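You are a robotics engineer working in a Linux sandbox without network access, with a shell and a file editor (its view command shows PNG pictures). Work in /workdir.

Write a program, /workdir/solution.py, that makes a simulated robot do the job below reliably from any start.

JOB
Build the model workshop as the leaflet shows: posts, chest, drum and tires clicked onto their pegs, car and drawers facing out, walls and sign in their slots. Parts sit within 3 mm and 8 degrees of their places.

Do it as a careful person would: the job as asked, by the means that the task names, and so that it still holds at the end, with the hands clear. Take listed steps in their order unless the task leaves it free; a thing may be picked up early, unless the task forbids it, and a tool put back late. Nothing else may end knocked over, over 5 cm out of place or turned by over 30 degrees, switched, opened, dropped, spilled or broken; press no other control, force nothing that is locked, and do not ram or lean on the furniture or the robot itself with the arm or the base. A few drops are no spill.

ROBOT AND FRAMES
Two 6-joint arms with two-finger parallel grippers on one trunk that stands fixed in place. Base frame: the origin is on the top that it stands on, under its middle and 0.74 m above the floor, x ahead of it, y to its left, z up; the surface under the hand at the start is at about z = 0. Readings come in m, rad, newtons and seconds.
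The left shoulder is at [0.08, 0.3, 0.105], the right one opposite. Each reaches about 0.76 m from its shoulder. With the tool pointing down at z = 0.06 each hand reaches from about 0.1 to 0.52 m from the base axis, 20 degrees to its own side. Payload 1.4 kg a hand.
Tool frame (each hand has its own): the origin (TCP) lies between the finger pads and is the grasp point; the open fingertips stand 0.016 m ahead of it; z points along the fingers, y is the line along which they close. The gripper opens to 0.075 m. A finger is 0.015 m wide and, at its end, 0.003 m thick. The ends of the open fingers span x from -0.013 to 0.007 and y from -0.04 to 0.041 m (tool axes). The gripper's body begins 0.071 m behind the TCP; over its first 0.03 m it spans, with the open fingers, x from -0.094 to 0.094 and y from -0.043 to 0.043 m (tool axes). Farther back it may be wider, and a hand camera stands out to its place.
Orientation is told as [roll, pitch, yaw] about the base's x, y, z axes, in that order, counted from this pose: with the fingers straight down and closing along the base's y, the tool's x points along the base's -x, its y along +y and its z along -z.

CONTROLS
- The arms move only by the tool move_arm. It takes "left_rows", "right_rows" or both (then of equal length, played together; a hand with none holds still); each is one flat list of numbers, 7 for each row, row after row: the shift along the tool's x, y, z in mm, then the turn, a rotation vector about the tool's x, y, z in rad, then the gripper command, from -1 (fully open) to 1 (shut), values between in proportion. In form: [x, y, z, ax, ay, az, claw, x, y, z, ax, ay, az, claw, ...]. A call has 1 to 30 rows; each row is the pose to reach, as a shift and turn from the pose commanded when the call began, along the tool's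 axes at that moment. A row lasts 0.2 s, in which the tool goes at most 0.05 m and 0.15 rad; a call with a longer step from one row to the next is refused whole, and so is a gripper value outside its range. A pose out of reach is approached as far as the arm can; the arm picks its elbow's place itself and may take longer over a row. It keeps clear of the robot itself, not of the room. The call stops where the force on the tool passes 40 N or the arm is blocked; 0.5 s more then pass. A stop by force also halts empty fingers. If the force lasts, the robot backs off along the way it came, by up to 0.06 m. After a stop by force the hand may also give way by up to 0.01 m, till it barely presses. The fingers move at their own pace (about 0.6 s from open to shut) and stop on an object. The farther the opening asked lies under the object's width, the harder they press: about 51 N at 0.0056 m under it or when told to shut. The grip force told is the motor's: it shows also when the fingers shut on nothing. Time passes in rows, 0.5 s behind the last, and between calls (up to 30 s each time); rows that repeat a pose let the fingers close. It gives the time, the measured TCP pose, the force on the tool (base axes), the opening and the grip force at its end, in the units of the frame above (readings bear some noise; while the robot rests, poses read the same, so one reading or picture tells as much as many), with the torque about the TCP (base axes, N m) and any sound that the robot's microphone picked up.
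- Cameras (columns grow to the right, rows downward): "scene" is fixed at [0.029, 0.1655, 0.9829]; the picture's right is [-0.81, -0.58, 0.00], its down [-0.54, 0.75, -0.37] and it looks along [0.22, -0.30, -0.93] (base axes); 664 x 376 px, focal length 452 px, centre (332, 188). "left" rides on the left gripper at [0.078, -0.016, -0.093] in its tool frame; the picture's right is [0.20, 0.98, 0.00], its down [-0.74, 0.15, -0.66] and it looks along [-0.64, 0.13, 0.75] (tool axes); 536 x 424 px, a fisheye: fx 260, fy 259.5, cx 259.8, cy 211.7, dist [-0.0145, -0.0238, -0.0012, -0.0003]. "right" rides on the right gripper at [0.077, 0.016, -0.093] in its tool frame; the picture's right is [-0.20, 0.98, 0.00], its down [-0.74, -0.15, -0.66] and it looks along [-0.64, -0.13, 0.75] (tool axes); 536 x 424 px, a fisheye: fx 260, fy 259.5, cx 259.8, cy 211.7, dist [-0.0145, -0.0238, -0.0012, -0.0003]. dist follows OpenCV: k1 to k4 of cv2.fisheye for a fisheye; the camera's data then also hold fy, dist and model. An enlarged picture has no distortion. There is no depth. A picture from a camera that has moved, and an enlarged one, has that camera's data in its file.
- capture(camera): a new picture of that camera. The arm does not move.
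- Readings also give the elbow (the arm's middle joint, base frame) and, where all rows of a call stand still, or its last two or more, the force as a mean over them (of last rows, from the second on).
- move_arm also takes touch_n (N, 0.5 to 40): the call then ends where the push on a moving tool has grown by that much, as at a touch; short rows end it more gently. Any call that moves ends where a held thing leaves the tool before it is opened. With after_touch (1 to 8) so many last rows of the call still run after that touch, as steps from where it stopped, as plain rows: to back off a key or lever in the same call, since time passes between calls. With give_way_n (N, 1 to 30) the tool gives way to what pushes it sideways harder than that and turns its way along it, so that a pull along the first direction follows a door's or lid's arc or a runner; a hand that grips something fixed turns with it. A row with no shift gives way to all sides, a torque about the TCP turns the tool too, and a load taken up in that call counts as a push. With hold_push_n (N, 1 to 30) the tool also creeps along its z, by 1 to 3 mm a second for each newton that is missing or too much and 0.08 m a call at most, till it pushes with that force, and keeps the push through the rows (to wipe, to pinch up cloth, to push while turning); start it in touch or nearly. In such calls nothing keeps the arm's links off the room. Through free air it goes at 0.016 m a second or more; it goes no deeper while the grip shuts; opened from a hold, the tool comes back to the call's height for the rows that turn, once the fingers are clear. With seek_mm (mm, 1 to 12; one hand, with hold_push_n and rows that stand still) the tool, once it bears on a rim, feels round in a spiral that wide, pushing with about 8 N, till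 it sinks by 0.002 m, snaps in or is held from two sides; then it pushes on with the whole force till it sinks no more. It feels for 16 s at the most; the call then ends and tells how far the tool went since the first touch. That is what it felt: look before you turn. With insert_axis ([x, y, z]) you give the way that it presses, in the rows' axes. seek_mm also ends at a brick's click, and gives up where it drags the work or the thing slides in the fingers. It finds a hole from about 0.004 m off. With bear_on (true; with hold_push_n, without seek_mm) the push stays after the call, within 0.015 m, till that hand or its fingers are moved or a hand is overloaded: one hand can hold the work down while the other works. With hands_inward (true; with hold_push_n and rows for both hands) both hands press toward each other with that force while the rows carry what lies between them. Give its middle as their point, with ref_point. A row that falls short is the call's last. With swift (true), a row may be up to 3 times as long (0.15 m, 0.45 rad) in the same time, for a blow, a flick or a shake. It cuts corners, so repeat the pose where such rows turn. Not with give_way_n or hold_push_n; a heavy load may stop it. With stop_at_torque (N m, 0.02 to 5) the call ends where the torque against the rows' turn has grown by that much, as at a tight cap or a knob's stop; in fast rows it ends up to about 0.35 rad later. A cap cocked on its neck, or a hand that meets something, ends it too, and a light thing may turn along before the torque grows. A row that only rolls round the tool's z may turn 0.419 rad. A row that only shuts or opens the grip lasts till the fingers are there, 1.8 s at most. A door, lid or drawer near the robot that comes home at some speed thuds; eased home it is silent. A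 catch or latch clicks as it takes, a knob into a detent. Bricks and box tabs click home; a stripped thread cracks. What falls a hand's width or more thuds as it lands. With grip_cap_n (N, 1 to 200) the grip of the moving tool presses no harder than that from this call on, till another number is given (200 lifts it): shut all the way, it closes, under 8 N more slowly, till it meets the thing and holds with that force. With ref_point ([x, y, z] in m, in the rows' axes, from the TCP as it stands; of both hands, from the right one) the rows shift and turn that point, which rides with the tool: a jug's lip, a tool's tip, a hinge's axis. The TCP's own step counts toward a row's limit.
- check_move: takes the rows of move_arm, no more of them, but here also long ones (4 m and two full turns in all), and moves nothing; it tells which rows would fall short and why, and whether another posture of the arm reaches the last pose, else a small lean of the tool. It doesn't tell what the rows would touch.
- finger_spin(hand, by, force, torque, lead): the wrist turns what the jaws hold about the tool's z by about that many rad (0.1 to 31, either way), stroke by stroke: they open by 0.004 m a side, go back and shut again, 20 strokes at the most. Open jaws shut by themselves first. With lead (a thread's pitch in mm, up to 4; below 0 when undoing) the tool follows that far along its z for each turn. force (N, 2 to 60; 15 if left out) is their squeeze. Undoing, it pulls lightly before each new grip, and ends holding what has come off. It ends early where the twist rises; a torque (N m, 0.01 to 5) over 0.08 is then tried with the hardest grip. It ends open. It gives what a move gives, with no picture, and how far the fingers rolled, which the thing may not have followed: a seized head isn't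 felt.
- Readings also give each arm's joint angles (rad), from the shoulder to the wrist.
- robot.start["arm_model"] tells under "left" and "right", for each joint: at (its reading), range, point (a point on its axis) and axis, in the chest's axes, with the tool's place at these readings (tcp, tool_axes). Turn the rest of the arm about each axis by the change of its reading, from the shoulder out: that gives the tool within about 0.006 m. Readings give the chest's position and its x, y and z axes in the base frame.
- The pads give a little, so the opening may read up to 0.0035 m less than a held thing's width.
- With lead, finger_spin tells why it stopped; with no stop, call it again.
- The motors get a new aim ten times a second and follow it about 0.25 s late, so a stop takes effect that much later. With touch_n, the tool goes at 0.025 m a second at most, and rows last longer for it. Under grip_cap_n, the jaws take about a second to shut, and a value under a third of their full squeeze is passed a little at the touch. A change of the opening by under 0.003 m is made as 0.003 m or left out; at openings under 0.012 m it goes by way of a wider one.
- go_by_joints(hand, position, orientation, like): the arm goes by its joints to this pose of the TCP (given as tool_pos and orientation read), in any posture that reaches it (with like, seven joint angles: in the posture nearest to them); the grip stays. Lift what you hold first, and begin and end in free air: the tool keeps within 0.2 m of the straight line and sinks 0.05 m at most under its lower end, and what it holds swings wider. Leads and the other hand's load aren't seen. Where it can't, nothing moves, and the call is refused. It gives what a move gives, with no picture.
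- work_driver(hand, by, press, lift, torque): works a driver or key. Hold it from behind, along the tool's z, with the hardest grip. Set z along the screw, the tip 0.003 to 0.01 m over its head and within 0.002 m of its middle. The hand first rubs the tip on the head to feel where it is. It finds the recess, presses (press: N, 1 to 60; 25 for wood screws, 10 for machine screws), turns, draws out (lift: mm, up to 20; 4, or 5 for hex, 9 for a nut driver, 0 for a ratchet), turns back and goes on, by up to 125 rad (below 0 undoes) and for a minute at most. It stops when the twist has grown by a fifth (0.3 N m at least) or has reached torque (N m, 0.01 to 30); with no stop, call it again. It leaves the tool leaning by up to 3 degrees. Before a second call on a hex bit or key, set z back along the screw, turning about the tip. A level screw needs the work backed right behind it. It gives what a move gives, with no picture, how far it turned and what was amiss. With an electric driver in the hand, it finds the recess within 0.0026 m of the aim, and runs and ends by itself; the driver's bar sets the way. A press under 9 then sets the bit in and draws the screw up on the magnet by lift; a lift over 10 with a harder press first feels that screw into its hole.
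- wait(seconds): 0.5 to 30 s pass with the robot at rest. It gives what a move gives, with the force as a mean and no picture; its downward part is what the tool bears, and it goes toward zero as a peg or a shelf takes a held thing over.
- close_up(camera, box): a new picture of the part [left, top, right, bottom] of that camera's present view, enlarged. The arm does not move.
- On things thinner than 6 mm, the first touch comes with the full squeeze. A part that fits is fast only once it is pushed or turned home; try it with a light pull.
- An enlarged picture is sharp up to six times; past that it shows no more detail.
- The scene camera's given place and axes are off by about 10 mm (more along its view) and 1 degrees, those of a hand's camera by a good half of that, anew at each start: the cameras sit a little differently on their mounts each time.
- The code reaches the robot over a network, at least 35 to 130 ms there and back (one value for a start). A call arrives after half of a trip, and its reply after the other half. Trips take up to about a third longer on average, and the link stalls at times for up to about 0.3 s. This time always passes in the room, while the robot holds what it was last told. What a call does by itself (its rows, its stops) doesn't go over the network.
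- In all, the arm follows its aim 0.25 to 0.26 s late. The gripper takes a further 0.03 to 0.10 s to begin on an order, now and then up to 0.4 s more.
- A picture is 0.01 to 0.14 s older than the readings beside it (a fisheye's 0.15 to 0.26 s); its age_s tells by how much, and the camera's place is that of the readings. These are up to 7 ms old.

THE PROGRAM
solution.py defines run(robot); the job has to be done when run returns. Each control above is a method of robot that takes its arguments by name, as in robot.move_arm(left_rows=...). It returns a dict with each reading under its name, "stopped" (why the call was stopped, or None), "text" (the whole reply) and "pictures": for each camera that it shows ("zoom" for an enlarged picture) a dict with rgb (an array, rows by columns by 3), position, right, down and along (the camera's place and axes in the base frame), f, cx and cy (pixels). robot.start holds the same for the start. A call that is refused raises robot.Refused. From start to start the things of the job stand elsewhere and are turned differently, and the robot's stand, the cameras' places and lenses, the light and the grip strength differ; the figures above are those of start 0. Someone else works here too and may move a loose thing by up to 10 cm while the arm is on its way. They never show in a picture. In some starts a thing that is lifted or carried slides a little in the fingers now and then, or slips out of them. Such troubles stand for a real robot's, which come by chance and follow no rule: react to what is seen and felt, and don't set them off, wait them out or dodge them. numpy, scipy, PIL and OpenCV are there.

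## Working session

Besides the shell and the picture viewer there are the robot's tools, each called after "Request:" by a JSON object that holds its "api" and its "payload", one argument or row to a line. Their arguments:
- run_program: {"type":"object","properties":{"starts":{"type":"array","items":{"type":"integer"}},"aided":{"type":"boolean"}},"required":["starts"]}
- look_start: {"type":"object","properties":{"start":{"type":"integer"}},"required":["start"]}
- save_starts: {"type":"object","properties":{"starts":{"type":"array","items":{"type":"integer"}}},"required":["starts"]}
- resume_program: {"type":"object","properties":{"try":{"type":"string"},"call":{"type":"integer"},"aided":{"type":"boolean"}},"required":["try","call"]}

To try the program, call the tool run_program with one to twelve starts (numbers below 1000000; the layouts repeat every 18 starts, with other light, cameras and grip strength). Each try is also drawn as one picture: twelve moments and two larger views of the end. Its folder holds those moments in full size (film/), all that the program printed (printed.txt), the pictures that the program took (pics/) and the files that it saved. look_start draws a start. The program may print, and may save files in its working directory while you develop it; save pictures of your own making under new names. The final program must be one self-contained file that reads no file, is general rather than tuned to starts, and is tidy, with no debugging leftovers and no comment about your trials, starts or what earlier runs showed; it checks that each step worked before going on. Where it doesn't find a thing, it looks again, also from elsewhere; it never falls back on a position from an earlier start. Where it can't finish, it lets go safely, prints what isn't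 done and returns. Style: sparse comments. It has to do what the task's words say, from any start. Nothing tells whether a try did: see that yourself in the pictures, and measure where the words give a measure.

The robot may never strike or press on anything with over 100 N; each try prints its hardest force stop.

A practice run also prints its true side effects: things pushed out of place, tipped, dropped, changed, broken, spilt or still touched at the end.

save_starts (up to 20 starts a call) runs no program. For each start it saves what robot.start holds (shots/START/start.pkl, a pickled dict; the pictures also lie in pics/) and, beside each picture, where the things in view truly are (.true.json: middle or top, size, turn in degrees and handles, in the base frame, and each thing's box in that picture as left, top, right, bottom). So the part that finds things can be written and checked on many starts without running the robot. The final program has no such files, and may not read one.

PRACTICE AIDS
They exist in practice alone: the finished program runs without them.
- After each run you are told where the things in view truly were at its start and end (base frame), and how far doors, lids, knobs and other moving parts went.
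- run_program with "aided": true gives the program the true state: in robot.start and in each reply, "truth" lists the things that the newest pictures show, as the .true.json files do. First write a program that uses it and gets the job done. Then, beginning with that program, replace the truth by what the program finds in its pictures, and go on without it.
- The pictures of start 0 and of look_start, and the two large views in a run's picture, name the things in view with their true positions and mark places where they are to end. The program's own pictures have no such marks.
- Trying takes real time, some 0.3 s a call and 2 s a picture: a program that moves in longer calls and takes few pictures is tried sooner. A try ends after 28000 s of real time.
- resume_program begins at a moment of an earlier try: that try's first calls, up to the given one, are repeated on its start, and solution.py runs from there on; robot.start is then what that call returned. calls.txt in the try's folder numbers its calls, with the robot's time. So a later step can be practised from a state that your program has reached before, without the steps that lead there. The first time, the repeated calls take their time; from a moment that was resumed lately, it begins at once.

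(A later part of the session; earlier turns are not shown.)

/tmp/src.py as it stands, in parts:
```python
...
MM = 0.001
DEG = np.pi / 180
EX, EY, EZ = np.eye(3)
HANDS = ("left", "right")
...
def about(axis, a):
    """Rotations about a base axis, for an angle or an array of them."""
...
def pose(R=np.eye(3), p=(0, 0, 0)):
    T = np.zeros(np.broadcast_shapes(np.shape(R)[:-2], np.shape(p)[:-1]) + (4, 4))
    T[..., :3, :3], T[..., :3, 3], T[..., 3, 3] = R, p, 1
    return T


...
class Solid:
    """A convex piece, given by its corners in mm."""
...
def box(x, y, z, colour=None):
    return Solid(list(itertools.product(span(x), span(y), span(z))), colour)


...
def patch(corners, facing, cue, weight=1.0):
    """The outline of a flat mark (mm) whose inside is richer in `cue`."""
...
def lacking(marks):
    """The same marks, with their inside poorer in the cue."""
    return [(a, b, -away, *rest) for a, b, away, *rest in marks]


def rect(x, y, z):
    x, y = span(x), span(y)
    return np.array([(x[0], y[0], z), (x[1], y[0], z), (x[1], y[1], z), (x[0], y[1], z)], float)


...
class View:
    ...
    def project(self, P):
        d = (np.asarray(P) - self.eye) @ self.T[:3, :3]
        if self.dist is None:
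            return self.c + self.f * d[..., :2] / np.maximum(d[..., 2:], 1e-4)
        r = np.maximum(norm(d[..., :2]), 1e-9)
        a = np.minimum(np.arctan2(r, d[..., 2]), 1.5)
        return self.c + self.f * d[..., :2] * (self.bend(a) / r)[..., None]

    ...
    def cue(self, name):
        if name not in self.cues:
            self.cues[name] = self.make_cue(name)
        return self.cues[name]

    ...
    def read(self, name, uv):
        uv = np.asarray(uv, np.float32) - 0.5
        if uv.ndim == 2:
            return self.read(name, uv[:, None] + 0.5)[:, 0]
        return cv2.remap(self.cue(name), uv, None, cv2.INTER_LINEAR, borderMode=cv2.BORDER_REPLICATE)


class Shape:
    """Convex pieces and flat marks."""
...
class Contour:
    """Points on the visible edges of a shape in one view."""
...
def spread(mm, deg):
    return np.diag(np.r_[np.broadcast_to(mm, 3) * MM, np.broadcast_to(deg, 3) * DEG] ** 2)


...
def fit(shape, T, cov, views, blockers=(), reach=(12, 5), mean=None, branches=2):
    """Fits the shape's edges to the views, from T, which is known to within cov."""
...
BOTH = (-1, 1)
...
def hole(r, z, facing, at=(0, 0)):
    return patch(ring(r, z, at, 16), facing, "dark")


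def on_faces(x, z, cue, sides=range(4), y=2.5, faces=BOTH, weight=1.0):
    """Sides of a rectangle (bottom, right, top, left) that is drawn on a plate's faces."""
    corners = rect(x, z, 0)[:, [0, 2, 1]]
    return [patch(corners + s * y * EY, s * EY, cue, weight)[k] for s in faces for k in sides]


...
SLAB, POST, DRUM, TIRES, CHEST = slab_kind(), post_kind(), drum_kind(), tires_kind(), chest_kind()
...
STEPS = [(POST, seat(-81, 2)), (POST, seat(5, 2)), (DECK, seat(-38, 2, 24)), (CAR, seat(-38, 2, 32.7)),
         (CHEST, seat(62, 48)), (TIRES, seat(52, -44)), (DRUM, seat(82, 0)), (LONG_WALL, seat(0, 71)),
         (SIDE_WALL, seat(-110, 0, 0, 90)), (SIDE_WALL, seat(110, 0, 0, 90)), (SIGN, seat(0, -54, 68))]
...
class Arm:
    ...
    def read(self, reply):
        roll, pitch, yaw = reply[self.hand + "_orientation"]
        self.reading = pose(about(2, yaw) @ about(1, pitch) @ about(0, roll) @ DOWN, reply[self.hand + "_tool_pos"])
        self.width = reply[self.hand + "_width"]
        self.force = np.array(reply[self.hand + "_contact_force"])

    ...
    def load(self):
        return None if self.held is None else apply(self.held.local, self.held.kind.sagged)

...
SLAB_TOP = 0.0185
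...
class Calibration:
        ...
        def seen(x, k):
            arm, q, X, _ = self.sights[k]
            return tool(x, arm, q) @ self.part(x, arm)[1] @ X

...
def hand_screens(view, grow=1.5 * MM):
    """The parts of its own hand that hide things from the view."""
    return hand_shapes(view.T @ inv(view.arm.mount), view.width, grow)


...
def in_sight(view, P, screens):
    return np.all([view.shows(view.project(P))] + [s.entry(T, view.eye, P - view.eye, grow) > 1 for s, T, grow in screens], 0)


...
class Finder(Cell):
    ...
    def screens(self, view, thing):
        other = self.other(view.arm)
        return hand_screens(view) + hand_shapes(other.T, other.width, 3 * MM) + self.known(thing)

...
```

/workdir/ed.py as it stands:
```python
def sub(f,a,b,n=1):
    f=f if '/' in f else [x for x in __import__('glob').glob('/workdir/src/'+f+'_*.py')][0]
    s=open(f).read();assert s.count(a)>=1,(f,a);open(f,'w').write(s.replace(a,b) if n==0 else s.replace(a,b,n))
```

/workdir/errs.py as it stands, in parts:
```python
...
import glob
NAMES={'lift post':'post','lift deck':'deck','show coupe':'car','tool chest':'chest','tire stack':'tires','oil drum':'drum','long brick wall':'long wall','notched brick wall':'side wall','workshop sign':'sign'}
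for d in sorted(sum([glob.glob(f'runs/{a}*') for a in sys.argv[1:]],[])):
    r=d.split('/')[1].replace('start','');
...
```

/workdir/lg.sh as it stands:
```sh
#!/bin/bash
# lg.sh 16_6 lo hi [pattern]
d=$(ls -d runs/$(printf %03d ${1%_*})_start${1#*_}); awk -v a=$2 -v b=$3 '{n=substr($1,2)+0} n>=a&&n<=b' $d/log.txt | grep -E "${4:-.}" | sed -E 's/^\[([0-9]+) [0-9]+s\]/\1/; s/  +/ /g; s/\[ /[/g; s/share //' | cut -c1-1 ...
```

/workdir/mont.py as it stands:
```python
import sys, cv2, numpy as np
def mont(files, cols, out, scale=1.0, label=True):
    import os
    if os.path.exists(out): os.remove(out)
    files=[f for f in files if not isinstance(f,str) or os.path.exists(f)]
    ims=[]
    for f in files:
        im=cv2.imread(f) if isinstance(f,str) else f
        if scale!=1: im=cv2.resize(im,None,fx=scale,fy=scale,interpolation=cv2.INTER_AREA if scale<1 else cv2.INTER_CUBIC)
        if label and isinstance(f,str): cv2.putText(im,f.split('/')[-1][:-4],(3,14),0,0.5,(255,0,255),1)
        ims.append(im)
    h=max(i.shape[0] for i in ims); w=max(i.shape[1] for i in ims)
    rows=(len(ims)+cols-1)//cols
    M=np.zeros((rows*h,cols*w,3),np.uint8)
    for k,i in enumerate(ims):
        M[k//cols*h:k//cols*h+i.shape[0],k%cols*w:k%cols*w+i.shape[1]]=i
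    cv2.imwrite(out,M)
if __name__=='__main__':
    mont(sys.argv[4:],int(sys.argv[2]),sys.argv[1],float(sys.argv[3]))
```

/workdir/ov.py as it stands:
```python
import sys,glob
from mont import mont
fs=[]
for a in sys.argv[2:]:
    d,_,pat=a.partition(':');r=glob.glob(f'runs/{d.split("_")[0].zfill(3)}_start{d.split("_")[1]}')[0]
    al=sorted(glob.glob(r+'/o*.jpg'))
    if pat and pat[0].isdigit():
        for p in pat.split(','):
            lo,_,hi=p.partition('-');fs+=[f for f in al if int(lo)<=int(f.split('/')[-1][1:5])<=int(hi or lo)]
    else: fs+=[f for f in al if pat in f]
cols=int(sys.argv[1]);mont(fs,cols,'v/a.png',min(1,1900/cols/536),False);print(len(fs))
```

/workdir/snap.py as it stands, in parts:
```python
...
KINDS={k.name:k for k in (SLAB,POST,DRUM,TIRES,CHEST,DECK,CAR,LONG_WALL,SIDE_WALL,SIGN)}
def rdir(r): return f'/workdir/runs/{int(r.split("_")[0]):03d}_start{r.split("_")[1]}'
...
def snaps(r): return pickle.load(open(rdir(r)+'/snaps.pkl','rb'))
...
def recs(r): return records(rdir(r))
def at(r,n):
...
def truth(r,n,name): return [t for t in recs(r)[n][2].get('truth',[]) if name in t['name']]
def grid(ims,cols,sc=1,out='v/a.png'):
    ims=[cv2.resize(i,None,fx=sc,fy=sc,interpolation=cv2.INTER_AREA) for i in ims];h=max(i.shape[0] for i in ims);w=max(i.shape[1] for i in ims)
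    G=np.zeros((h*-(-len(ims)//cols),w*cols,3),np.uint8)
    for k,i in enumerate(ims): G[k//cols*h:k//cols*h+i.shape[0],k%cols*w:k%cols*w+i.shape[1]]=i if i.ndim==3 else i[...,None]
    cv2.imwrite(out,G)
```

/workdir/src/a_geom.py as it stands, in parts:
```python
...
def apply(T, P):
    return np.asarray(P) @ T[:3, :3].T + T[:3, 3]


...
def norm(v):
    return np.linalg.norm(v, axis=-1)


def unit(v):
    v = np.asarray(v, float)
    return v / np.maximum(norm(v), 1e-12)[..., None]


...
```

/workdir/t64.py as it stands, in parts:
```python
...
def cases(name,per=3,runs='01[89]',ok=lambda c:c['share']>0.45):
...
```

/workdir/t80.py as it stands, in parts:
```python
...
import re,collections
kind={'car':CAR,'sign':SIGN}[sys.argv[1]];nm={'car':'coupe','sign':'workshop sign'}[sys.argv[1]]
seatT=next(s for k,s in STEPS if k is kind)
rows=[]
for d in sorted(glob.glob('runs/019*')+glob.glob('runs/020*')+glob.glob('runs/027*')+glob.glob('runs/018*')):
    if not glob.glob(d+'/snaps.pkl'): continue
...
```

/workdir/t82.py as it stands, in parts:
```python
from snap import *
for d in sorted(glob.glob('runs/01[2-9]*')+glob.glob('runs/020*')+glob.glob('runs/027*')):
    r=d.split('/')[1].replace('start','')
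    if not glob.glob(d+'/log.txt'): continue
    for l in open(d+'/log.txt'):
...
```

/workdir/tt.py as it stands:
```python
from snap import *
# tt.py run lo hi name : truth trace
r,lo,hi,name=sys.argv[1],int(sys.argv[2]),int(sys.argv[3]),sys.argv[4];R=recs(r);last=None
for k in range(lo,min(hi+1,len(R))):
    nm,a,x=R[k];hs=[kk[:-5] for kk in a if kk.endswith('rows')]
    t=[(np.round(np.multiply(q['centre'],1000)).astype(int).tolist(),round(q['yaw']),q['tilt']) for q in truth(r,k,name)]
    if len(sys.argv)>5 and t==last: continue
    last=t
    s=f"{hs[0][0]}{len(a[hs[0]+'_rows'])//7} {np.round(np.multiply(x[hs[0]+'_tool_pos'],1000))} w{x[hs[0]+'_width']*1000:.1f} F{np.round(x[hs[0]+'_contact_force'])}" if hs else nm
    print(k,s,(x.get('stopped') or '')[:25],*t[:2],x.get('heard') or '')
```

```bash
cd /workdir && ./lg.sh 27_64 0 700 "====|HOME|MISSED|TROUBLE|inspected" | tr '\n' '|' | cut -c1-2500; echo; ./lg.sh 27_68 445 470 | cut -c1-130; ./py tt.py 27_68 452 466 drum | cut -c1-120
```

```text
104 ==== post right spot 3.3 (0, 38) (0, 37) tilt 42|120 ==== post left seat 0.0 (1, 30) (1, 30) tilt 0|166 MISSED post 0|192 HOME post 1|194 ==== post right spot 5.3 (0, 18) (0, 21) tilt 54|213 ==== post right seat 0.0 (1, 30) (1, 30) tilt 0|262 MISSED post 0|305 HOME post 1|307 ==== deck right seat 0.3 (1, 28) (1, 28) tilt 12|339 HOME deck 0|343 inspected deck 0.6 0.8|343 ==== car right seat 1.0 (0, 29) (0, 29) tilt 6|366 HOME car 0|370 inspected car 4.1 1.4|373 inspected car 2.5 0.2|376 inspected car 4.0 1.4|379 inspected car 3.0 1.1|379 ==== car left seat 1.1 (0, 28) (0, 28) tilt 12|421 MISSED car 0|454 HOME car 1|458 inspected car 2.8 2.2|461 inspected car 1.9 1.4|461 ==== chest right spot 5.3 (3, 20) (3, 22) tilt 48|478 ==== chest right seat 0.0 (0, 30) (0, 30) tilt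 0|512 MISSED chest 0|548 MISSED chest 1|570 MISSED chest 2|603 MISSED chest 3|638 HOME chest 4|640 ==== tires right seat 0.1 (0, 30) (0, 30) tilt 0|677 HOME tires 0|679 ==== drum right spot 8.0 (0, 38) (0, 36) tilt 36|699 ==== drum right seat 0.0 (0, 30) (0, 30) tilt 1|

445 look drum 0.86 n 244 [0.07 0.13 -1.87 -1.6 -0.04 -0.42]
446 slab 0.79 n 246 [1.13 -0.03 -0.44 -0.09 -0.65 -0.1 ]
453 shut 14.3 [0.57 -0.28 0.94 0.08 -0.09 -0.15]
456 gauge drum 0.90 n 142 [0.06 0.4 0.69 0.08 -0.28 0.4 ] 2
458 STOP stopped in row 8 (right hand): the force on the tool changed by as much as was asked; the 
459 down [-1.51 -0.87 6.89 -0.54 0.75 0.41] [0. 1.1 1.5]
460 TROUBLE the drum does not come down where it should
460 ==== drum right spot 3.3 (0, 38) (0, 36) tilt 36
462 gauge drum 0.88 n 139 [-0.02 0.03 0.25 0.16 -0.01 0.21] 1
464 STOP stopped in row 8 (right hand): the force on the tool changed by as much as was asked; the 
465 down [-0.36 -1.88 6.37 -0.56 0.73 0.58] [1.7 0.1 0.5]
466 opened [0.72 0.1 -1.21 0.11 -0.3 -0.18] [1.5 0.5 -0.8]
468 look drum 0.70 n 135 [5. 0.14 -0.94 -2.11 -1.6 -0.78]
468 ==== drum right seat 0.0 (0, 30) (0, 30) tilt 1
470 look drum 0.71 n 184 [0.29 0.92 1.32 3.99 3.38 -0.7 ]
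452 r2 [ 387. -227.   16.] w24.7 F[ 3. -0.  1.]  ([389, -216, 10], 180, 90) 
453 r5 [ 387. -228.   17.] w14.3 F[-0. -0.  1.]  ([389, -216, 10], 178, 90) 
454 r7 [ 387. -228.   58.] w14.3 F[ 1.  0. -1.]  ([388, -216, 50], 178, 90) 
455 r18 [ 198. -417.   66.] w14.3 F[-1.  0.  0.]  ([193, -416, 48], 41, 15) 
456 close_up  ([193, -416, 48], 41, 15) 
457 r6 [ 197. -417.   40.] w14.3 F[-0. -0.  1.]  ([191, -416, 23], 41, 14) 
458 r10 [ 197. -417.   31.] w14.3 F[ 3. -0. -1.] stopped in row 8 (right h ([191, -416, 13], 41, 13) 
459 r5 [ 197. -417.   31.] w14.3 F[0. 1. 2.]  ([191, -417, 13], 41, 13) 
460 r6 [ 199. -417.   66.] w14.3 F[-0. -0. -0.]  ([193, -417, 48], 41, 14) 
461 r6 [ 197. -413.   69.] w14.3 F[ 1.  0. -0.]  ([191, -415, 50], 55, 14) 
462 close_up  ([191, -415, 50], 55, 14) 
463 r6 [ 198. -414.   42.] w14.3 F[-1. -0.  1.]  ([193, -417, 23], 56, 14) 
464 r10 [ 198. -415.   32.] w14.3 F[-0.  0.  0.] stopped in row 8 (right h ([192, -417, 13], 56, 13) 
465 r5 [ 198. -416.   32.] w14.3 F[2. 0. 0.]  ([192, -418, 13], 57, 13) 
466 r4 [ 199. -415.   30.] w45.5 F[ 2.  0. -1.]  ([196, -414, 12], 53, 0) 
```

```bash
cd /workdir && ./lg.sh 27_64 478 640 "gauge|witness|MISSED|light|rubbed|sought|eased|pushed|slab" | cut -c1-75 | grep -A0 -B3 "light\|MISSED" | grep -v '^--' | head -60;  ./py tt.py 27_64 500 640 "tool chest" c | cut -c1-110 | grep -v " r2 " | head -30; ./py tt.py 27_64 600 600 "workshop floor"
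```

```text
499 gauge chest 0.64 n 176 [0.35 -0.18 -0.18 -0.03 0.07 -0.08] 1
500 gauge chest 0.67 n 165 [0.27 -0.22 0.02 0.04 0.08 0.05] 2
501 slab 0.99 n 628 [-0.16 -1.01 -0.5 -0.05 0.1 -0.02]
502 light
509 pushed 22 False [-1.1 2.6 22.2]
510 pushed 30 False [-1.1 3.3 29.7]
511 pushed 30 False [-2.7 2.6 31.6]
512 MISSED chest 0
534 slab 0.99 n 623 [-0.37 0.61 -0.01 0.02 -0.03 0.06]
536 gauge chest 0.65 n 176 [0.19 -0.06 -0.04 0.02 0.09 0.03] 1
537 slab 0.99 n 622 [-0.13 0.11 0.22 -0.02 0.02 0.05]
538 light
545 pushed 22 False [-0.1 1.6 23.1]
546 pushed 30 False [-1.1 2.4 29.4]
547 pushed 30 False [-0.6 3.3 30.3]
548 MISSED chest 1
556 slab 0.99 n 626 [0.46 -0.12 0.32 -0.05 -0.14 0.01]
559 gauge chest 0.64 n 174 [-0.22 0.09 0.15 0.06 -0.06 0.05] 1
560 slab 0.99 n 626 [-0.19 0.08 -0.14 -0. -0.01 0.03]
561 light
567 pushed 22 False [-0.1 3.9 22.5]
568 pushed 30 False [-0.7 4. 28.7]
569 pushed 30 False [-4.7 3.1 30. ]
570 MISSED chest 2
588 slab 0.99 n 616 [-0.46 0.12 -0.58 -0.06 0.04 0.02]
591 gauge chest 0.65 n 176 [-0.39 0.02 0.02 -0.04 -0.13 -0.02] 1
592 slab 0.99 n 624 [0.31 0.36 0.34 0.07 -0.01 0.01]
593 light
600 pushed 22 False [-0.9 2.4 23.5]
601 pushed 30 False [-1.7 4.1 27.3]
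602 pushed 30 False [-3.2 2.6 30.7]
603 MISSED chest 3
627 slab 0.99 n 631 [0.11 -0.48 -0.53 -0.07 0.03 -0.03]
630 gauge chest 0.65 n 190 [0.31 0.13 0.21 0.02 -0.09 -0.02] 1
631 slab 0.99 n 630 [0.11 0.02 0.16 0.02 -0.08 0.03]
632 light
500 close_up  ([423, -121, 45], -92, 2) 
502 r12 [ 423. -119.   53.] w15.0 F[ 2.  2. 11.]  ([421, -122, 37], -92, 2) 
513 r3 [ 426. -117.   59.] w15.0 F[-4. -2. -2.]  ([424, -120, 42], -92, 2) 
538 r12 [ 424. -118.   53.] w15.0 F[2. 2. 7.]  ([423, -122, 37], -92, 2) 
545 r10 [ 423. -118.   50.] w15.0 F[-0.  2. 23.]  ([423, -122, 37], -91, 3) 
548 r10 [ 424. -118.   53.] w15.0 F[-1. -2.  4.]  ([423, -122, 37], -92, 2) 
549 r3 [ 424. -115.   59.] w15.0 F[-3. -1. -1.]  ([422, -117, 43], -92, 1) 
561 r12 [ 424. -118.   53.] w15.0 F[1. 2. 6.]  ([423, -121, 37], -92, 2) 
568 r10 [ 422. -120.   45.] w15.0 F[-1.  4. 29.]  ([423, -121, 37], -92, 3) 
570 r10 [ 425. -118.   53.] w15.0 F[-3. -0.  3.]  ([423, -121, 37], -92, 2) 
571 r3 [ 426. -119.   59.] w15.0 F[-2. -1. -1.]  ([424, -122, 42], -92, 2) 
584 close_up  ([422, -122, 43], -92, 2) 
593 r12 [ 423. -118.   53.] w15.0 F[1. 0. 5.]  ([421, -122, 37], -92, 2) 
599 r10 [ 423. -118.   52.] w15.0 F[-3. -1. 13.]  ([421, -121, 37], -92, 3) 
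601 r10 [ 420. -120.   46.] w15.0 F[-2.  4. 27.]  ([421, -122, 37], -92, 3) 
604 r3 [ 426. -114.   59.] w15.0 F[-3. -2. -1.]  ([425, -117, 42], -92, 2) 
632 r12 [ 425. -116.   49.] w15.0 F[3. 3. 8.]  ([423, -119, 33], -92, 1) 
636 r10 [ 424. -116.   47.] w15.0 F[ 2.  3. 14.]  ([423, -119, 32], -92, 2) 
637 r10 [ 424. -116.   45.] w15.2 F[ 3.  5. 22.]  ([423, -119, 32], -92, 1) snap
638 r10 [ 425. -116.   48.] w15.2 F[-2. -2.  5.]  ([423, -119, 32], -92, 0) 
600 r10 [ 422. -118.   50.] w15.0 F[-1.  2. 24.]  ([377, -55, 13], -92, 0) 
```

```bash
cd /workdir && ./lg.sh 27_64 480 640 "witness|MISSED|light|rubbed|sought|eased|miss" | grep -A1 "light\|eased\|witness" | grep -v '^--' | cut -c1-100 | head -50; ./py ov.py 3 27_64:500,584,630
```

```text
502 light
502 miss [1.16 -0.46 1.15 1.16 -0.44 1.18] [0.05 -0.06 0.05] [1.5 2.4 10.6]
507 eased
507 miss [0.68 -1.2 2.71 0.68 -1.12 2.69] [0.07 0.05 0.23] [0.5 0.2 10.3]
538 light
538 miss [1.82 1.24 1.83 1.82 1.2 1.92] [0.36 -0.27 -0.12] [2.2 2. 7.1]
543 eased
543 miss [0.72 0.32 2.61 0.72 0.4 2.68] [0.35 -0.2 0.21] [-0.3 0.3 9.5]
561 light
561 miss [0.06 0.1 1.85 0.06 0.1 1.8 ] [0.23 0.17 0.01] [1.4 1.8 5.7]
565 eased
565 miss [0.06 0.08 2.77 0.06 0.11 2.75] [0.12 0.05 0.08] [-0.7 1.4 6.9]
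593 light
593 miss [1.04 -0.85 2.11 1.04 -0.79 2.13] [-0.2 -0.07 0.17] [1. 0.4 5. ]
598 eased
598 miss [0.61 -1.43 2.69 0.61 -1.42 2.79] [0.22 -0.3 0.02] [-2.6 -1.8 6.1]
632 light
632 miss [1.26 0.32 -0.12 1.26 0.28 -0.13] [0.25 0.04 -0.1 ] [2.7 3.4 8.2]
635 eased
635 miss [0.57 -0.02 1.39 0.57 0.03 1.5 ] [0.43 -0.32 0.16] [-0.3 0.5 6.6]
3
```

View /workdir/v/a.png

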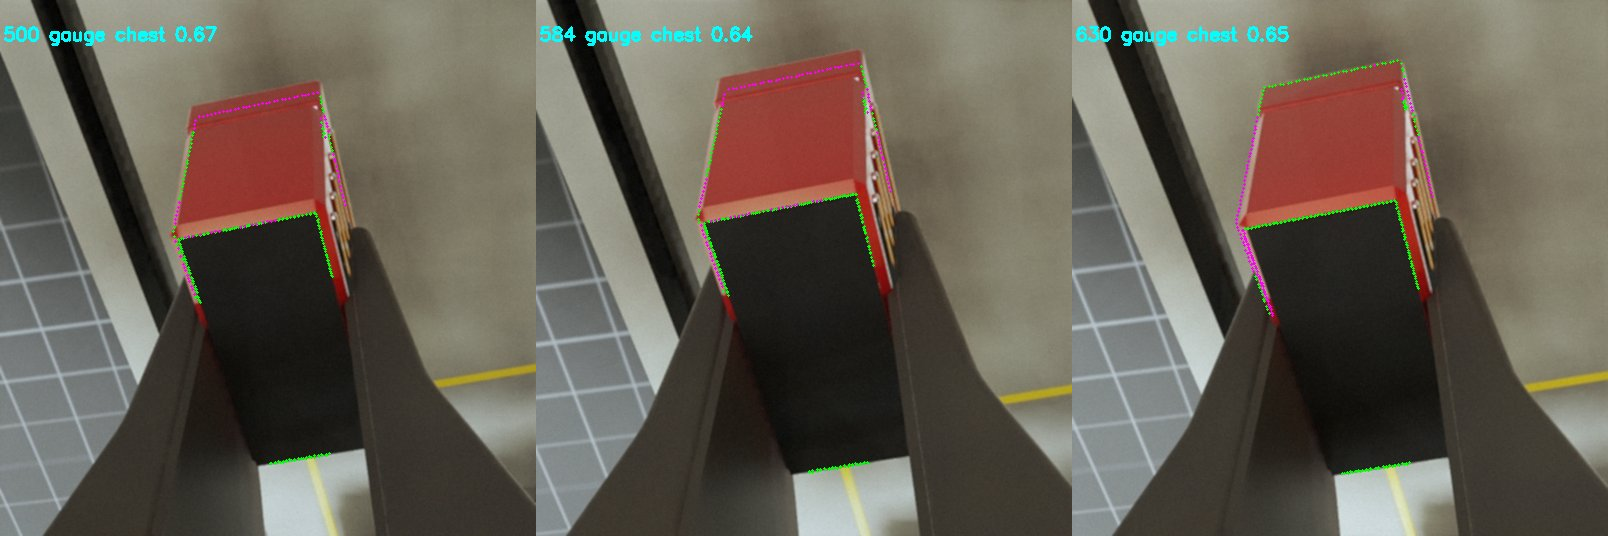

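```bash
cd /workdir && sed -n 95,206p src/a_geom.py; cat > t83.py <<'E'
from snap import *
# registered views of the seated chest
out=[]
seatT=STEPS[4][1]
for r in ['27_60','27_66','27_71','20_52','20_57']:
    C=pickle.load(open(rdir(r)+'/cases.pkl','rb'))
    for c in C:
        if c['kind']!='slab' or c['share']<0.93: continue
        s=snaps(r)[c['n']]
        if not any(t[0]=='chest' and t[4] is not None for t in s['things']): continue
        eye=apply(inv(c['found']@seatT),c['cam'][:3,3])
        f=recs(r)[c['n']][2]['pictures'];f=list(f.values())[0]['f']
        out.append((r,c['n'],f/norm(eye)/1000,unit(eye),c['found']))
out.sort(key=lambda o:-o[2]);kept=[]
for o in out:
    job,v=at(o[0],o[1]);v.T=inv(o[4]@seatT)@v.T
    P=CHEST.shape.points
    if all(norm(o[3]-k[0][3])>0.25 for k in kept) and in_sight(v,P,hand_screens(v)).all(): kept.append((o,v))
    if len(kept)==8: break
for o,v in kept: print(o[:4]);v.arm=None
pickle.dump([v.__dict__ for o,v in kept],open('/tmp/chestviews.pkl','wb'))
E
./py t83.py
```

```text
    w = np.cross(unit(a), unit(b))
    return rot(unit(w) * np.arctan2(norm(w), unit(a) @ unit(b)))


def heading(v):
    return np.arctan2(v[1], v[0])


def wrap(a, period=2 * np.pi):
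    return (a + period / 2) % period - period / 2


def ramp(x, lo, hi):
    return np.clip((x - lo) / (hi - lo), 0, 1)


class Solid:
    """A convex piece, given by its corners in mm."""

    def __init__(self, corners, colour=None):
        self.colour = colour
        pts = np.asarray(corners, float) * MM
        hull = ConvexHull(pts)
        self.points = pts[hull.vertices]
        self.centre = self.points.mean(0)
        self.radius = norm(self.points - self.centre).max()
        _, first, face = np.unique(np.round(hull.equations, 5) + 0.0, axis=0, return_index=True, return_inverse=True)
        face = face.ravel()
        self.n, self.d = hull.equations[first, :3], hull.equations[first, 3]
        ends, sides = [], []
        for i, (tri, near) in enumerate(zip(hull.simplices, hull.neighbors)):
            for k, j in enumerate(near):
                if j > i and face[i] != face[j]:
                    ends.append(pts[np.delete(tri, k)])
                    sides.append((face[i], face[j]))
        self.ends, self.sides = np.array(ends), np.array(sides)
        self.sharp = (self.n[self.sides[:, 0]] * self.n[self.sides[:, 1]]).sum(1) < 0.5

    def entry(self, eye, D, grow=0.0):
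        """Where the rays eye + t D go in; inf for those that miss."""
        slope = D @ self.n.T
        t = -(self.n @ eye + self.d - grow) / np.where(np.abs(slope) < 1e-12, 1e-12, slope)
        near = np.where(slope < 0, t, -np.inf).max(1)
        far = np.where(slope >= 0, t, np.inf).min(1)
        return np.where((near < far) & (far > 0), near, np.inf)

    def gap(self, P):
        return (P @ self.n.T + self.d).max(-1)


def span(v):
    return (-v, v) if np.isscalar(v) else v


def box(x, y, z, colour=None):
    return Solid(list(itertools.product(span(x), span(y), span(z))), colour)


def ring(r, z, at=(0, 0), n=24):
    a = np.arange(n) * 2 * np.pi / n
    return np.c_[at[0] + r * np.cos(a), at[1] + r * np.sin(a), np.full(n, z)]


def lathe(profile, colour=None, at=(0, 0), n=24):
    return Solid(np.vstack([ring(r, z, at, n) for r, z in profile]), colour)


def patch(corners, facing, cue, weight=1.0):
    """The outline of a flat mark (mm) whose inside is richer in `cue`."""
    P = np.asarray(corners, float) * MM
    out = []
    for a, b in zip(P, np.roll(P, -1, 0)):
        away = unit(np.cross(b - a, facing))
        away *= np.sign(away @ (a - P.mean(0)))
        out.append((a, b, away, np.asarray(facing, float), cue, weight))
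    return out


def lacking(marks):
    """The same marks, with their inside poorer in the cue."""
    return [(a, b, -away, *rest) for a, b, away, *rest in marks]


def rect(x, y, z):
    x, y = span(x), span(y)
    return np.array([(x[0], y[0], z), (x[1], y[0], z), (x[1], y[1], z), (x[0], y[1], z)], float)


class Block:
    """A box that is in the way, given by its extents (mm) in the frame T."""

    def __init__(self, x, y, z, T=np.eye(4), owner=None):
        self.extents, self.owner = (x, y, z), owner
        ends = np.sort([span(x), span(y), span(z)]) * MM
        self.T, self.half = T @ shift(*ends.mean(1)), (ends[:, 1] - ends[:, 0]) / 2
        reach = np.abs(self.T[:3, :3]) @ self.half
        self.lo, self.hi = self.T[:3, 3] - reach, self.T[:3, 3] + reach

    def gap(self, P):
        d = np.abs((P - self.T[:3, 3]) @ self.T[:3, :3]) - self.half
        return norm(np.maximum(d, 0)) + np.minimum(d.max(-1), 0)

    def sunk(self, by):
        low = copy.copy(self)
        low.T, low.lo, low.hi = lifted(self.T, -by), self.lo - by * EZ, self.hi - by * EZ
        return low

    def skin(self, spacing):
        """Points all over the box, in the outer frame."""
        axes = [np.linspace(-h, h, int(np.ceil(2 * h / spacing)) + 1) for h in self.half]
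        P = np.array(list(itertools.product(*axes)))
        return apply(self.T, P[(np.abs(P) > self.half - 1e-9).any(1)])
('27_60', 458, 3.1997935979206322, array([-0.333, -0.074,  0.94 ]))
('20_57', 581, 2.7951717759464283, array([-0.32 , -0.457,  0.83 ]))
('27_71', 774, 1.8533539208107195, array([ 0.089, -0.405,  0.91 ]))
('27_71', 602, 1.6317136276426567, array([0.198, 0.052, 0.979]))
('27_71', 473, 1.5860429104371276, array([0.353, 0.4  , 0.846]))
('27_71', 521, 1.5671401386424106, array([-0.226,  0.221,  0.949]))
('27_71', 755, 1.5432415560290604, array([-0.425, -0.635,  0.645]))
('27_66', 767, 1.4879554371974522, array([ 0.209, -0.593,  0.777]))
```

```bash
cd /workdir && cat > t84.py <<'E'
from snap import *
out=[]
for d in sorted(glob.glob('runs/020*')+glob.glob('runs/027*')+glob.glob('runs/019*')):
    r=d.split('/')[1].replace('start','')
    best={}
    for c in pickle.load(open(d+'/cases.pkl','rb')):
        if c['kind']=='chest' and c['share']>best.get(c['n'],{'share':0.6})['share']: best[c['n']]=c
    for n,c in best.items():
        held=any(t[0]=='chest' and t[2] in HANDS for t in snaps(r)[n]['things'])
        eye=apply(inv(c['found']),c['cam'][:3,3])-CHEST.shape.centre
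        out.append((r,n,held,c['share'],eye,c['found']))
pickle.dump(out,open('/tmp/chestcases.pkl','wb'))
print(len(out),np.mean([o[3] for o in out if o[2]]),np.mean([o[3] for o in out if not o[2]]))
ims=[]
for want in [(0,-1,0),(0,1,0),(1,0,0),(0.6,-0.5,0.6),(0.5,0.5,-0.7),(0,0,1)]:
    o=max([o for o in out if not o[2]],key=lambda o:max(unit(o[4])@unit(np.array(want)),unit(o[4]*[-1,1,1])@unit(np.array(want)))-0.8*norm(o[4]))
    job,v=at(o[0],o[1]);uv=v.project(apply(o[5],CHEST.shape.points));m=(uv.min(0)+uv.max(0))/2;h=np.ptp(uv,axis=0).max()*0.62
    sc=500/(2*h);M=np.array([[sc,0,250-(m[0]-0.5)*sc-0.5],[0,sc,250-(m[1]-0.5)*sc-0.5]])
    im=cv2.warpAffine((v.rgb[...,::-1]**0.7*255).astype(np.uint8),M,(500,500),flags=cv2.INTER_CUBIC)
    for u in (uv-m)*sc+250: cv2.circle(im,(int(u[0]),int(u[1])),2,(255,255,0),-1)
    ims.append(im);print(o[:4],unit(o[4]),norm(o[4]))
grid(ims,3)
E
./py t84.py
```

```text
531 0.7607926131704439 0.7832207137923595
('019_44', 78, False, 0.8968234059787561) [ 0.291 -0.845 -0.448] 0.1983426242565307
('027_66', 410, False, 0.756389291958657) [0.108 0.988 0.109] 0.13147548521015864
('019_20', 75, False, 0.6152030063444811) [-0.846 -0.53   0.063] 0.21278922803891887
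('020_58', 298, False, 0.7925261116519877) [ 0.577 -0.144  0.804] 0.1570919637978976
('027_60', 77, False, 0.7595671637004754) [-0.353  0.615 -0.705] 0.1815712779136244
('019_29', 322, False, 0.738950504535785) [-0.051 -0.064  0.997] 0.15808659968643746
```

View /workdir/v/a.png

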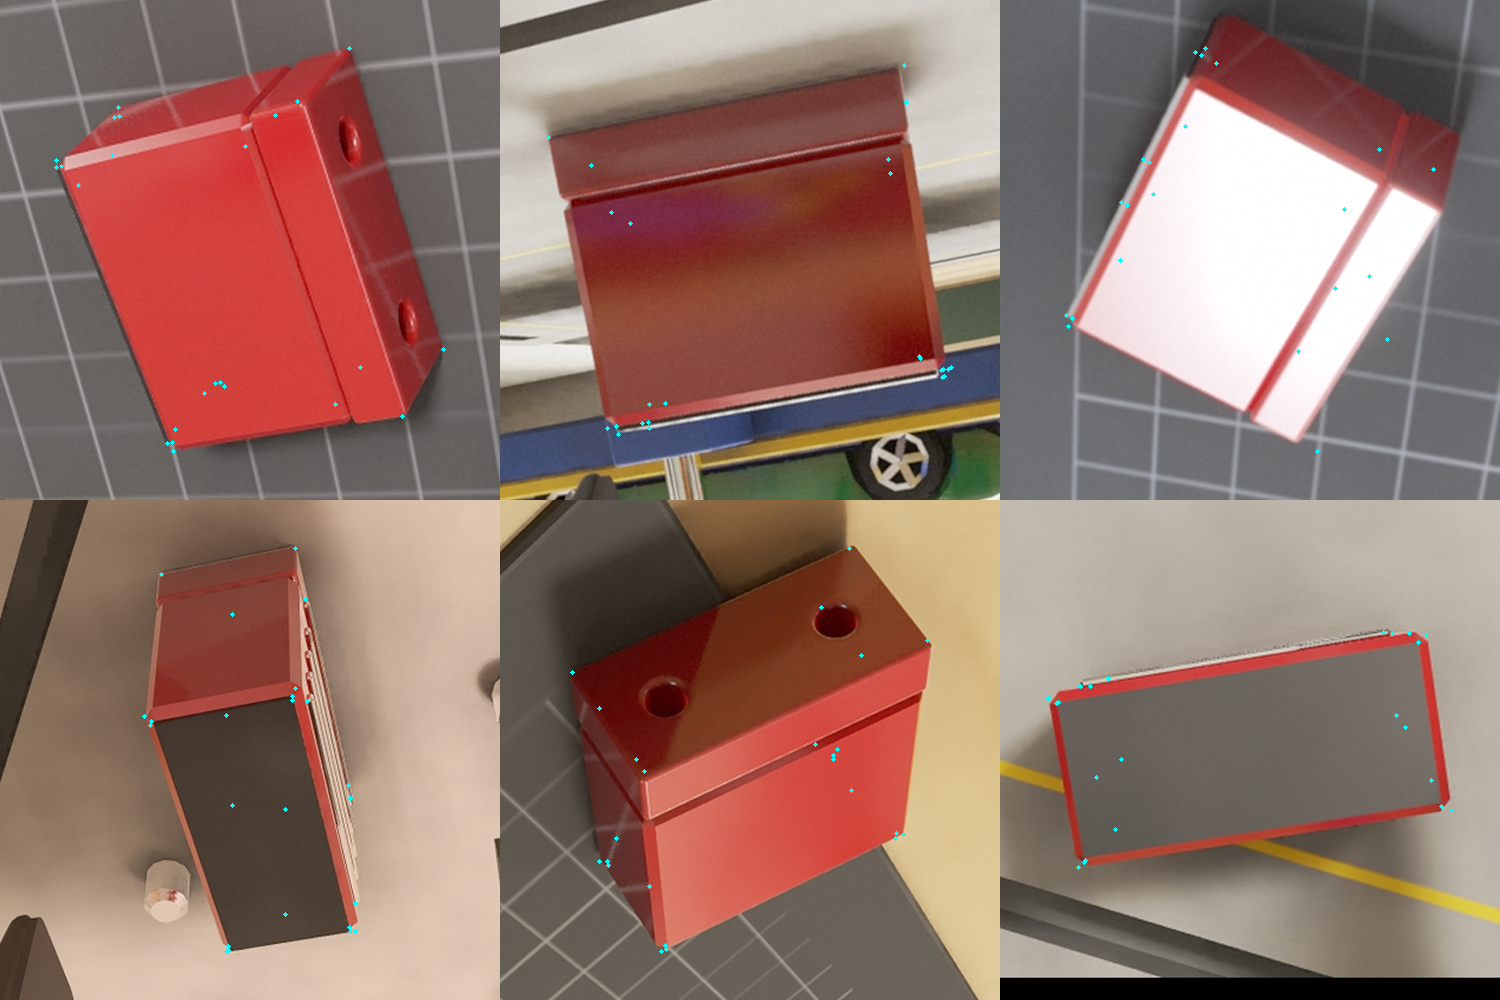

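```bash
cd /workdir && cat > t85.py <<'E'
from snap import *
print(truth('27_64',640,'tool chest'))
out=pickle.load(open('/tmp/chestcases.pkl','rb'));seen=set();V=[]
for o in sorted(out,key=lambda o:-o[3]):
    key=(o[0],o[2],tuple((unit(o[4])*1.2).round()))
    if key in seen or norm(o[4])>0.2: continue
    seen.add(key);job,v=at(o[0],o[1]);thing=next(t for t in job.things if t.kind is CHEST)
    V.append((v,o[5],job.screens(v,thing),o[2]))
V=V[::2];print(len(V),sum(x[3] for x in V))
def shape(p):
    hx,hy,top,c,px,py,pz,mx,my,mt=p
    body=Solid([(sx*(hx-c*(k!=0)),sy*(hy-c*(k!=1)),z+sz*c*(k!=2)) for k in range(3) for sx in BOTH for sy in BOTH for z,sz in((pz,1),(top,-1))],"red")
    marks = hole(2.05, 0, -EZ, (-10, 0)) + hole(2.05, 0, -EZ, (10, 0)) + lacking(patch(rect(mx,my,top), EZ, "red", 0.5))
    marks += on_faces(16, (pz-0.3,pz+c), "any", (0, 2), hy, weight=0.4)
    return Shape([body,box(px,py,(0,pz-0.3),"red"),box(mx,my,(top,top+mt),"any"),box(14, (-hy-0.6, 0), (6.4, 25.6))],marks,0)
def score(S,upd=False):
    s=[]
    for k,(v,T,sc,h) in enumerate(V):
        f=fit(S,T,spread(1,1.5),[v],sc,(5,3));s.append(f.share)
        if upd: V[k]=(v,f.T,sc,h)
    return np.mean(s)
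print('old',score(CHEST.shape))
p=np.array([17,8,27.7,1,16.9,7.9,6,16,7,0.3]);score(shape(p),1);best=score(shape(p),1);print(best)
for step in (0.3,0.15,0.1):
    for i in range(1,10):
        for d in (step,-step):
            q=p.copy();q[i]+=d
            if q[9]<0.05: continue
            s=score(shape(q))
            if s>best+0.001: p,best=q,s;break
    best=score(shape(p),1);print(p,best,flush=True)
E
time ./py t85.py
```

```text
bash:  9330 Killed                     ./py t85.py

real	8m1.641s
user	0m15.441s
sys	3m6.637s
```

```bash
cd /workdir && free -m | head -2; cat /sys/fs/cgroup/memory.max 2>/dev/null; python3 - <<'E'
s=open('/workdir/t85.py').read()
a=s.index("for o in sorted(out");b=s.index("def shape")
s=s[:a]+'''sel=[]
for o in sorted(out,key=lambda o:-o[3]):
    key=(o[0],o[2],tuple((unit(o[4])*1.2).round()))
    if key in seen or norm(o[4])>0.2: continue
    seen.add(key);sel.append(o)
print(len(sel))
for o in sorted(sel[::max(len(sel)//36,1)],key=lambda o:o[0]):
    job,v=at(o[0],o[1]);thing=next(t for t in job.things if t.kind is CHEST)
    V.append((v,o[5],job.screens(v,thing),o[2]));v.arm=None;recs.cache_clear();snaps.cache_clear()
    for c in ('any','red','dark'): v.cue(c)
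    del v.cues['smooth'],v.cues['hsv'],v.rgb
print(len(V),sum(x[3] for x in V),flush=True)
'''+s[b:]
open('/workdir/t85.py','w').write(s)
E
time timeout 500 ./py t85.py
```

```text
               total        used        free      shared  buff/cache   available
Mem:            3984         267        3809          13          63        3717
[{'name': 'tool chest', 'centre': [0.423, -0.119, 0.032], 'size': [0.034, 0.016, 0.028], 'yaw': -92.0, 'tilt': 0, 'foot_top_z': [0.018, 0.046]}]
207
42 18
old 0.7827459991602038
0.8601291320674556
[17.   8.  28.   1.  16.9  7.9  5.7 16.   7.   0.3] 0.8777913869114274
[17.    8.   28.    1.15 16.9   7.9   5.7  16.    7.    0.45] 0.882297422961748
[17.    8.   28.1   1.15 16.9   7.9   5.7  16.    7.    0.45] 0.8847309391943267
real	0m47.992s
user	0m47.444s
sys	0m0.376s
```

```bash
cd /workdir && cat ed.py; cp -r src bak/src_028pre; cat > /tmp/e.py <<'E'
from ed import sub
sub('d','''    marks = hole(2.05, 0, -EZ, (-10, 0)) + hole(2.05, 0, -EZ, (10, 0)) + lacking(patch(rect(16.1, 7.3, 27.4), EZ, "red", 0.5))
    marks += on_faces(16, (5.3, 6.5), "any", (0, 2), 7.7, weight=0.4)
    solids = [box(16.8, 7.7, (0, 27.3), "red"), box(16, 7.2, (27.3, 28), "any"), box(14, (-8.3, 0), (6.4, 25.6))]
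    pinches = [((0, -0.3, 19), EY, 16, 7, 0), ((0, 0, 18), EX, 33.6, 5.5, 0.2), ((0, 0, 14), EZ, 28, 5.5, 0.4)]
''','''    marks = hole(2.05, 0, -EZ, (-10, 0)) + hole(2.05, 0, -EZ, (10, 0)) + lacking(patch(rect(16, 7, 28), EZ, "red", 0.5))
    marks += on_faces(16, (5.4, 6.8), "any", (0, 2), 8, weight=0.4)
    faces = [box(17, 6.9, (6.8, 26.9)), box(15.9, 8, (6.8, 26.9)), box(15.9, 6.9, (5.7, 28))]
    solids = [Solid(np.vstack([f.points for f in faces]) / MM, "red"), box(16.9, 7.9, (0, 5.4), "red"),
              box(16, 7, (28, 28.4), "any"), box(14, (-8.6, 0), (6.4, 25.6))]
    pinches = [((0, 0, 19), EY, 16, 7, 0), ((0, 0, 18), EX, 34, 5.5, 0.2), ((0, 0, 14), EZ, 28.4, 5.5, 0.4)]
''')
E
./py /tmp/e.py; cat > t86.py <<'E'
from snap import *
import collections
NAMES={'post':'lift post','deck':'lift deck','car':'coupe','chest':'tool chest','tires':'tire stack','drum':'oil drum','long wall':'long brick','side wall':'notched','sign':'workshop sign'}
print({t['name'][-6:]:t['size'] for t in recs('27_71')[-1][2]['truth']})
Z={'post':22,'chest':14,'drum':11,'tires':11,'deck':7,'car':14,'long wall':35,'side wall':35,'sign':14}
E=collections.defaultdict(list)
for d in sorted(sum([glob.glob(f'runs/{a}*') for a in sys.argv[1:]],[])):
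    r=d.split('/')[1].replace('start','');recs.cache_clear();snaps.cache_clear();first=True
    for l in open(d+'/log.txt'):
        if '====' in l: first=True
        if l.endswith('] light\n') and first:
            first=False
            n=int(l[1:].split()[0])-1;m=max(k for k in snaps(r) if k<=n);s=snaps(r)[m]
            name,local,h,_,_=next(t for t in s['things'] if t[2] in HANDS)
            job,v=at(r,m);arm=job.arms[HANDS.index(h)]
            C=[c for c in pickle.load(open(d+'/cases.pkl','rb')) if c['n']==m and c['kind']=='slab']
            if not C: continue
            S=C[-1]['found'];p=apply(inv(S)@arm.T@local,EZ*Z[name]*MM)
            sl=truth(r,m,'workshop floor');tr=truth(r,m,NAMES[name])
            if not sl or not tr: continue
            St=pose(about(2,sl[0]['yaw']*DEG),[*sl[0]['centre'][:2],SLAB_TOP])
            e=min([p-apply(inv(St),np.array(t['centre'])) for t in tr],key=norm)
            x=unit((inv(S)@arm.T)[:3,0]*[1,1,0]);E[name].append(np.array([e@x,e@np.cross(EZ,x),e[2]])/MM)
for k,e in E.items(): print(k,len(e),np.mean(e,0).round(2),np.std(e,0).round(2))
E
./py t86.py 019 020 027
```

```text
def sub(f,a,b,n=1):
    f=f if '/' in f else [x for x in __import__('glob').glob('/workdir/src/'+f+'_*.py')][0]
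    s=open(f).read();assert s.count(a)>=1,(f,a);open(f,'w').write(s.replace(a,b) if n==0 else s.replace(a,b,n))
{'r slab': [0.24, 0.16, 0.023], 'k wall': [0.136, 0.005, 0.09], 'p sign': [0.244, 0.012, 0.028], 't deck': [0.102, 0.116, 0.015], ' coupe': [0.105, 0.04, 0.029], 't post': [0.018, 0.018, 0.044], ' chest': [0.034, 0.016, 0.028], 'l drum': [0.016, 0.016, 0.023], ' stack': [0.019, 0.019, 0.022], 'shield': [0.01, 0.052, 0.027], 'en cab': [0.066, 0.058, 0.035], 'hboard': [0.02, 0.046, 0.031], 'up bed': [0.062, 0.054, 0.025]}
post 71 [-0.85 -0.02 -0.26] [0.66 0.56 0.76]
deck 34 [-0.3  -0.05  0.46] [0.5  0.35 0.33]
car 41 [-0.43  0.08 -0.79] [0.8  0.66 1.31]
chest 36 [-0.01 -0.01  1.04] [0.65 0.49 0.95]
tires 36 [ 0.45 -0.24  1.33] [0.92 0.38 0.96]
drum 61 [-1.06  0.21 -0.98] [0.87 0.56 0.93]
long wall 32 [-2.   -0.24  0.54] [5.41 0.63 0.81]
side wall 67 [-0.63 -0.2  -0.36] [2.52 0.49 1.11]
sign 30 [ 1.68 -0.17  0.86] [7.7  0.85 1.66]
```

```bash
cd /workdir && sed -i 's|^for k,e in E.items()|for k,e in E.items()|; s|E\[name\].append(np.array(\[e@x,e@np.cross(EZ,x),e\[2\]\])/MM)|E[name].append(np.array([e@x,e@np.cross(EZ,x),e[2]])/MM)\n            if norm(e)>4*MM: print(r,m,name,E[name][-1].round(1))|' t86.py && ./py t86.py 019 020 027 | head -30 | grep -v "^{" ; cat > t84.py <<'E'
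from snap import *
import collections
out=collections.defaultdict(list)
for d in sorted(glob.glob('runs/020*')+glob.glob('runs/027*')+glob.glob('runs/019*')):
    r=d.split('/')[1].replace('start','');snaps.cache_clear()
    best={}
    for c in pickle.load(open(d+'/cases.pkl','rb')):
        if c['share']>best.get((c['n'],c['kind']),{'share':0.6})['share']: best[c['n'],c['kind']]=c
    for (n,k),c in best.items():
        if n not in snaps(r): continue
        held=any(t[0]==k and t[2] in HANDS for t in snaps(r)[n]['things'])
        eye=apply(inv(c['found']),c['cam'][:3,3])-KINDS[k].shape.centre
        out[k].append((r,n,held,c['share'],eye,c['found']))
pickle.dump(dict(out),open('/tmp/allcases.pkl','wb'))
for k,o in out.items(): print(k,len(o),np.mean([x[3] for x in o if x[2]] or [0]).round(2),np.mean([x[3] for x in o if not x[2]]).round(2))
E
./py t84.py; cat > t87.py <<'E'
from snap import *
out=pickle.load(open('/tmp/allcases.pkl','rb'));ims=[]
for name in sys.argv[1:]:
  K=KINDS[name]
  for held,ez in [(0,0),(0,0.4),(0,-0.5),(1,0.75)]:
    o=max([o for o in out[name] if o[2]==held],key=lambda o:-abs(unit(o[4])[2]-ez)-3*norm(o[4])+0.3*o[3])
    job,v=at(o[0],o[1]);uv=v.project(apply(o[5],K.shape.points));m=(uv.min(0)+uv.max(0))/2;h=np.ptp(uv,axis=0).max()*0.58
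    sc=400/(2*h);M=np.array([[sc,0,200-(m[0]-0.5)*sc-0.5],[0,sc,200-(m[1]-0.5)*sc-0.5]])
    im=cv2.warpAffine((v.rgb[...,::-1]**0.7*255).astype(np.uint8),M,(400,400),flags=cv2.INTER_CUBIC)
    c=Contour(K.shape,o[5],v,(),10)
    for u in (c.uv-m)*sc+200: cv2.circle(im,(int(u[0]),int(u[1])),1,(255,255,0),-1)
    ims.append(im);recs.cache_clear();snaps.cache_clear()
grid(ims,4)
E
./py t87.py post drum tires
```

```text
019_20 4633 side wall [-5.1  0.2  0.9]
019_29 920 sign [-0.8  0.4  4.8]
020_50 538 long wall [-15.1  -1.    1.6]
020_50 843 long wall [-28.3  -1.1   2.1]
020_50 1126 long wall [-3.4  1.2  2. ]
020_52 341 car [-1.8  0.8 -4.2]
020_55 674 sign [-2.   0.8  3.5]
027_68 1265 side wall [-19.7  -1.    0.4]
027_69 326 car [-1.  -0.7 -3.9]
027_70 786 sign [42.8 -0.3  0.1]
post 71 [-0.85 -0.02 -0.26] [0.66 0.56 0.76]
deck 34 [-0.3  -0.05  0.46] [0.5  0.35 0.33]
car 41 [-0.43  0.08 -0.79] [0.8  0.66 1.31]
chest 36 [-0.01 -0.01  1.04] [0.65 0.49 0.95]
tires 36 [ 0.45 -0.24  1.33] [0.92 0.38 0.96]
drum 61 [-1.06  0.21 -0.98] [0.87 0.56 0.93]
long wall 32 [-2.   -0.24  0.54] [5.41 0.63 0.81]
side wall 67 [-0.63 -0.2  -0.36] [2.52 0.49 1.11]
sign 30 [ 1.68 -0.17  0.86] [7.7  0.85 1.66]
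long wall 524 0.83 0.87
side wall 1270 0.85 0.88
sign 451 0.87 0.85
deck 279 0.85 0.89
car 548 0.66 0.74
chest 531 0.76 0.78
drum 1273 0.79 0.76
post 977 0.81 0.79
tires 150 0.64 0.73
slab 4723 0.0 0.92
```

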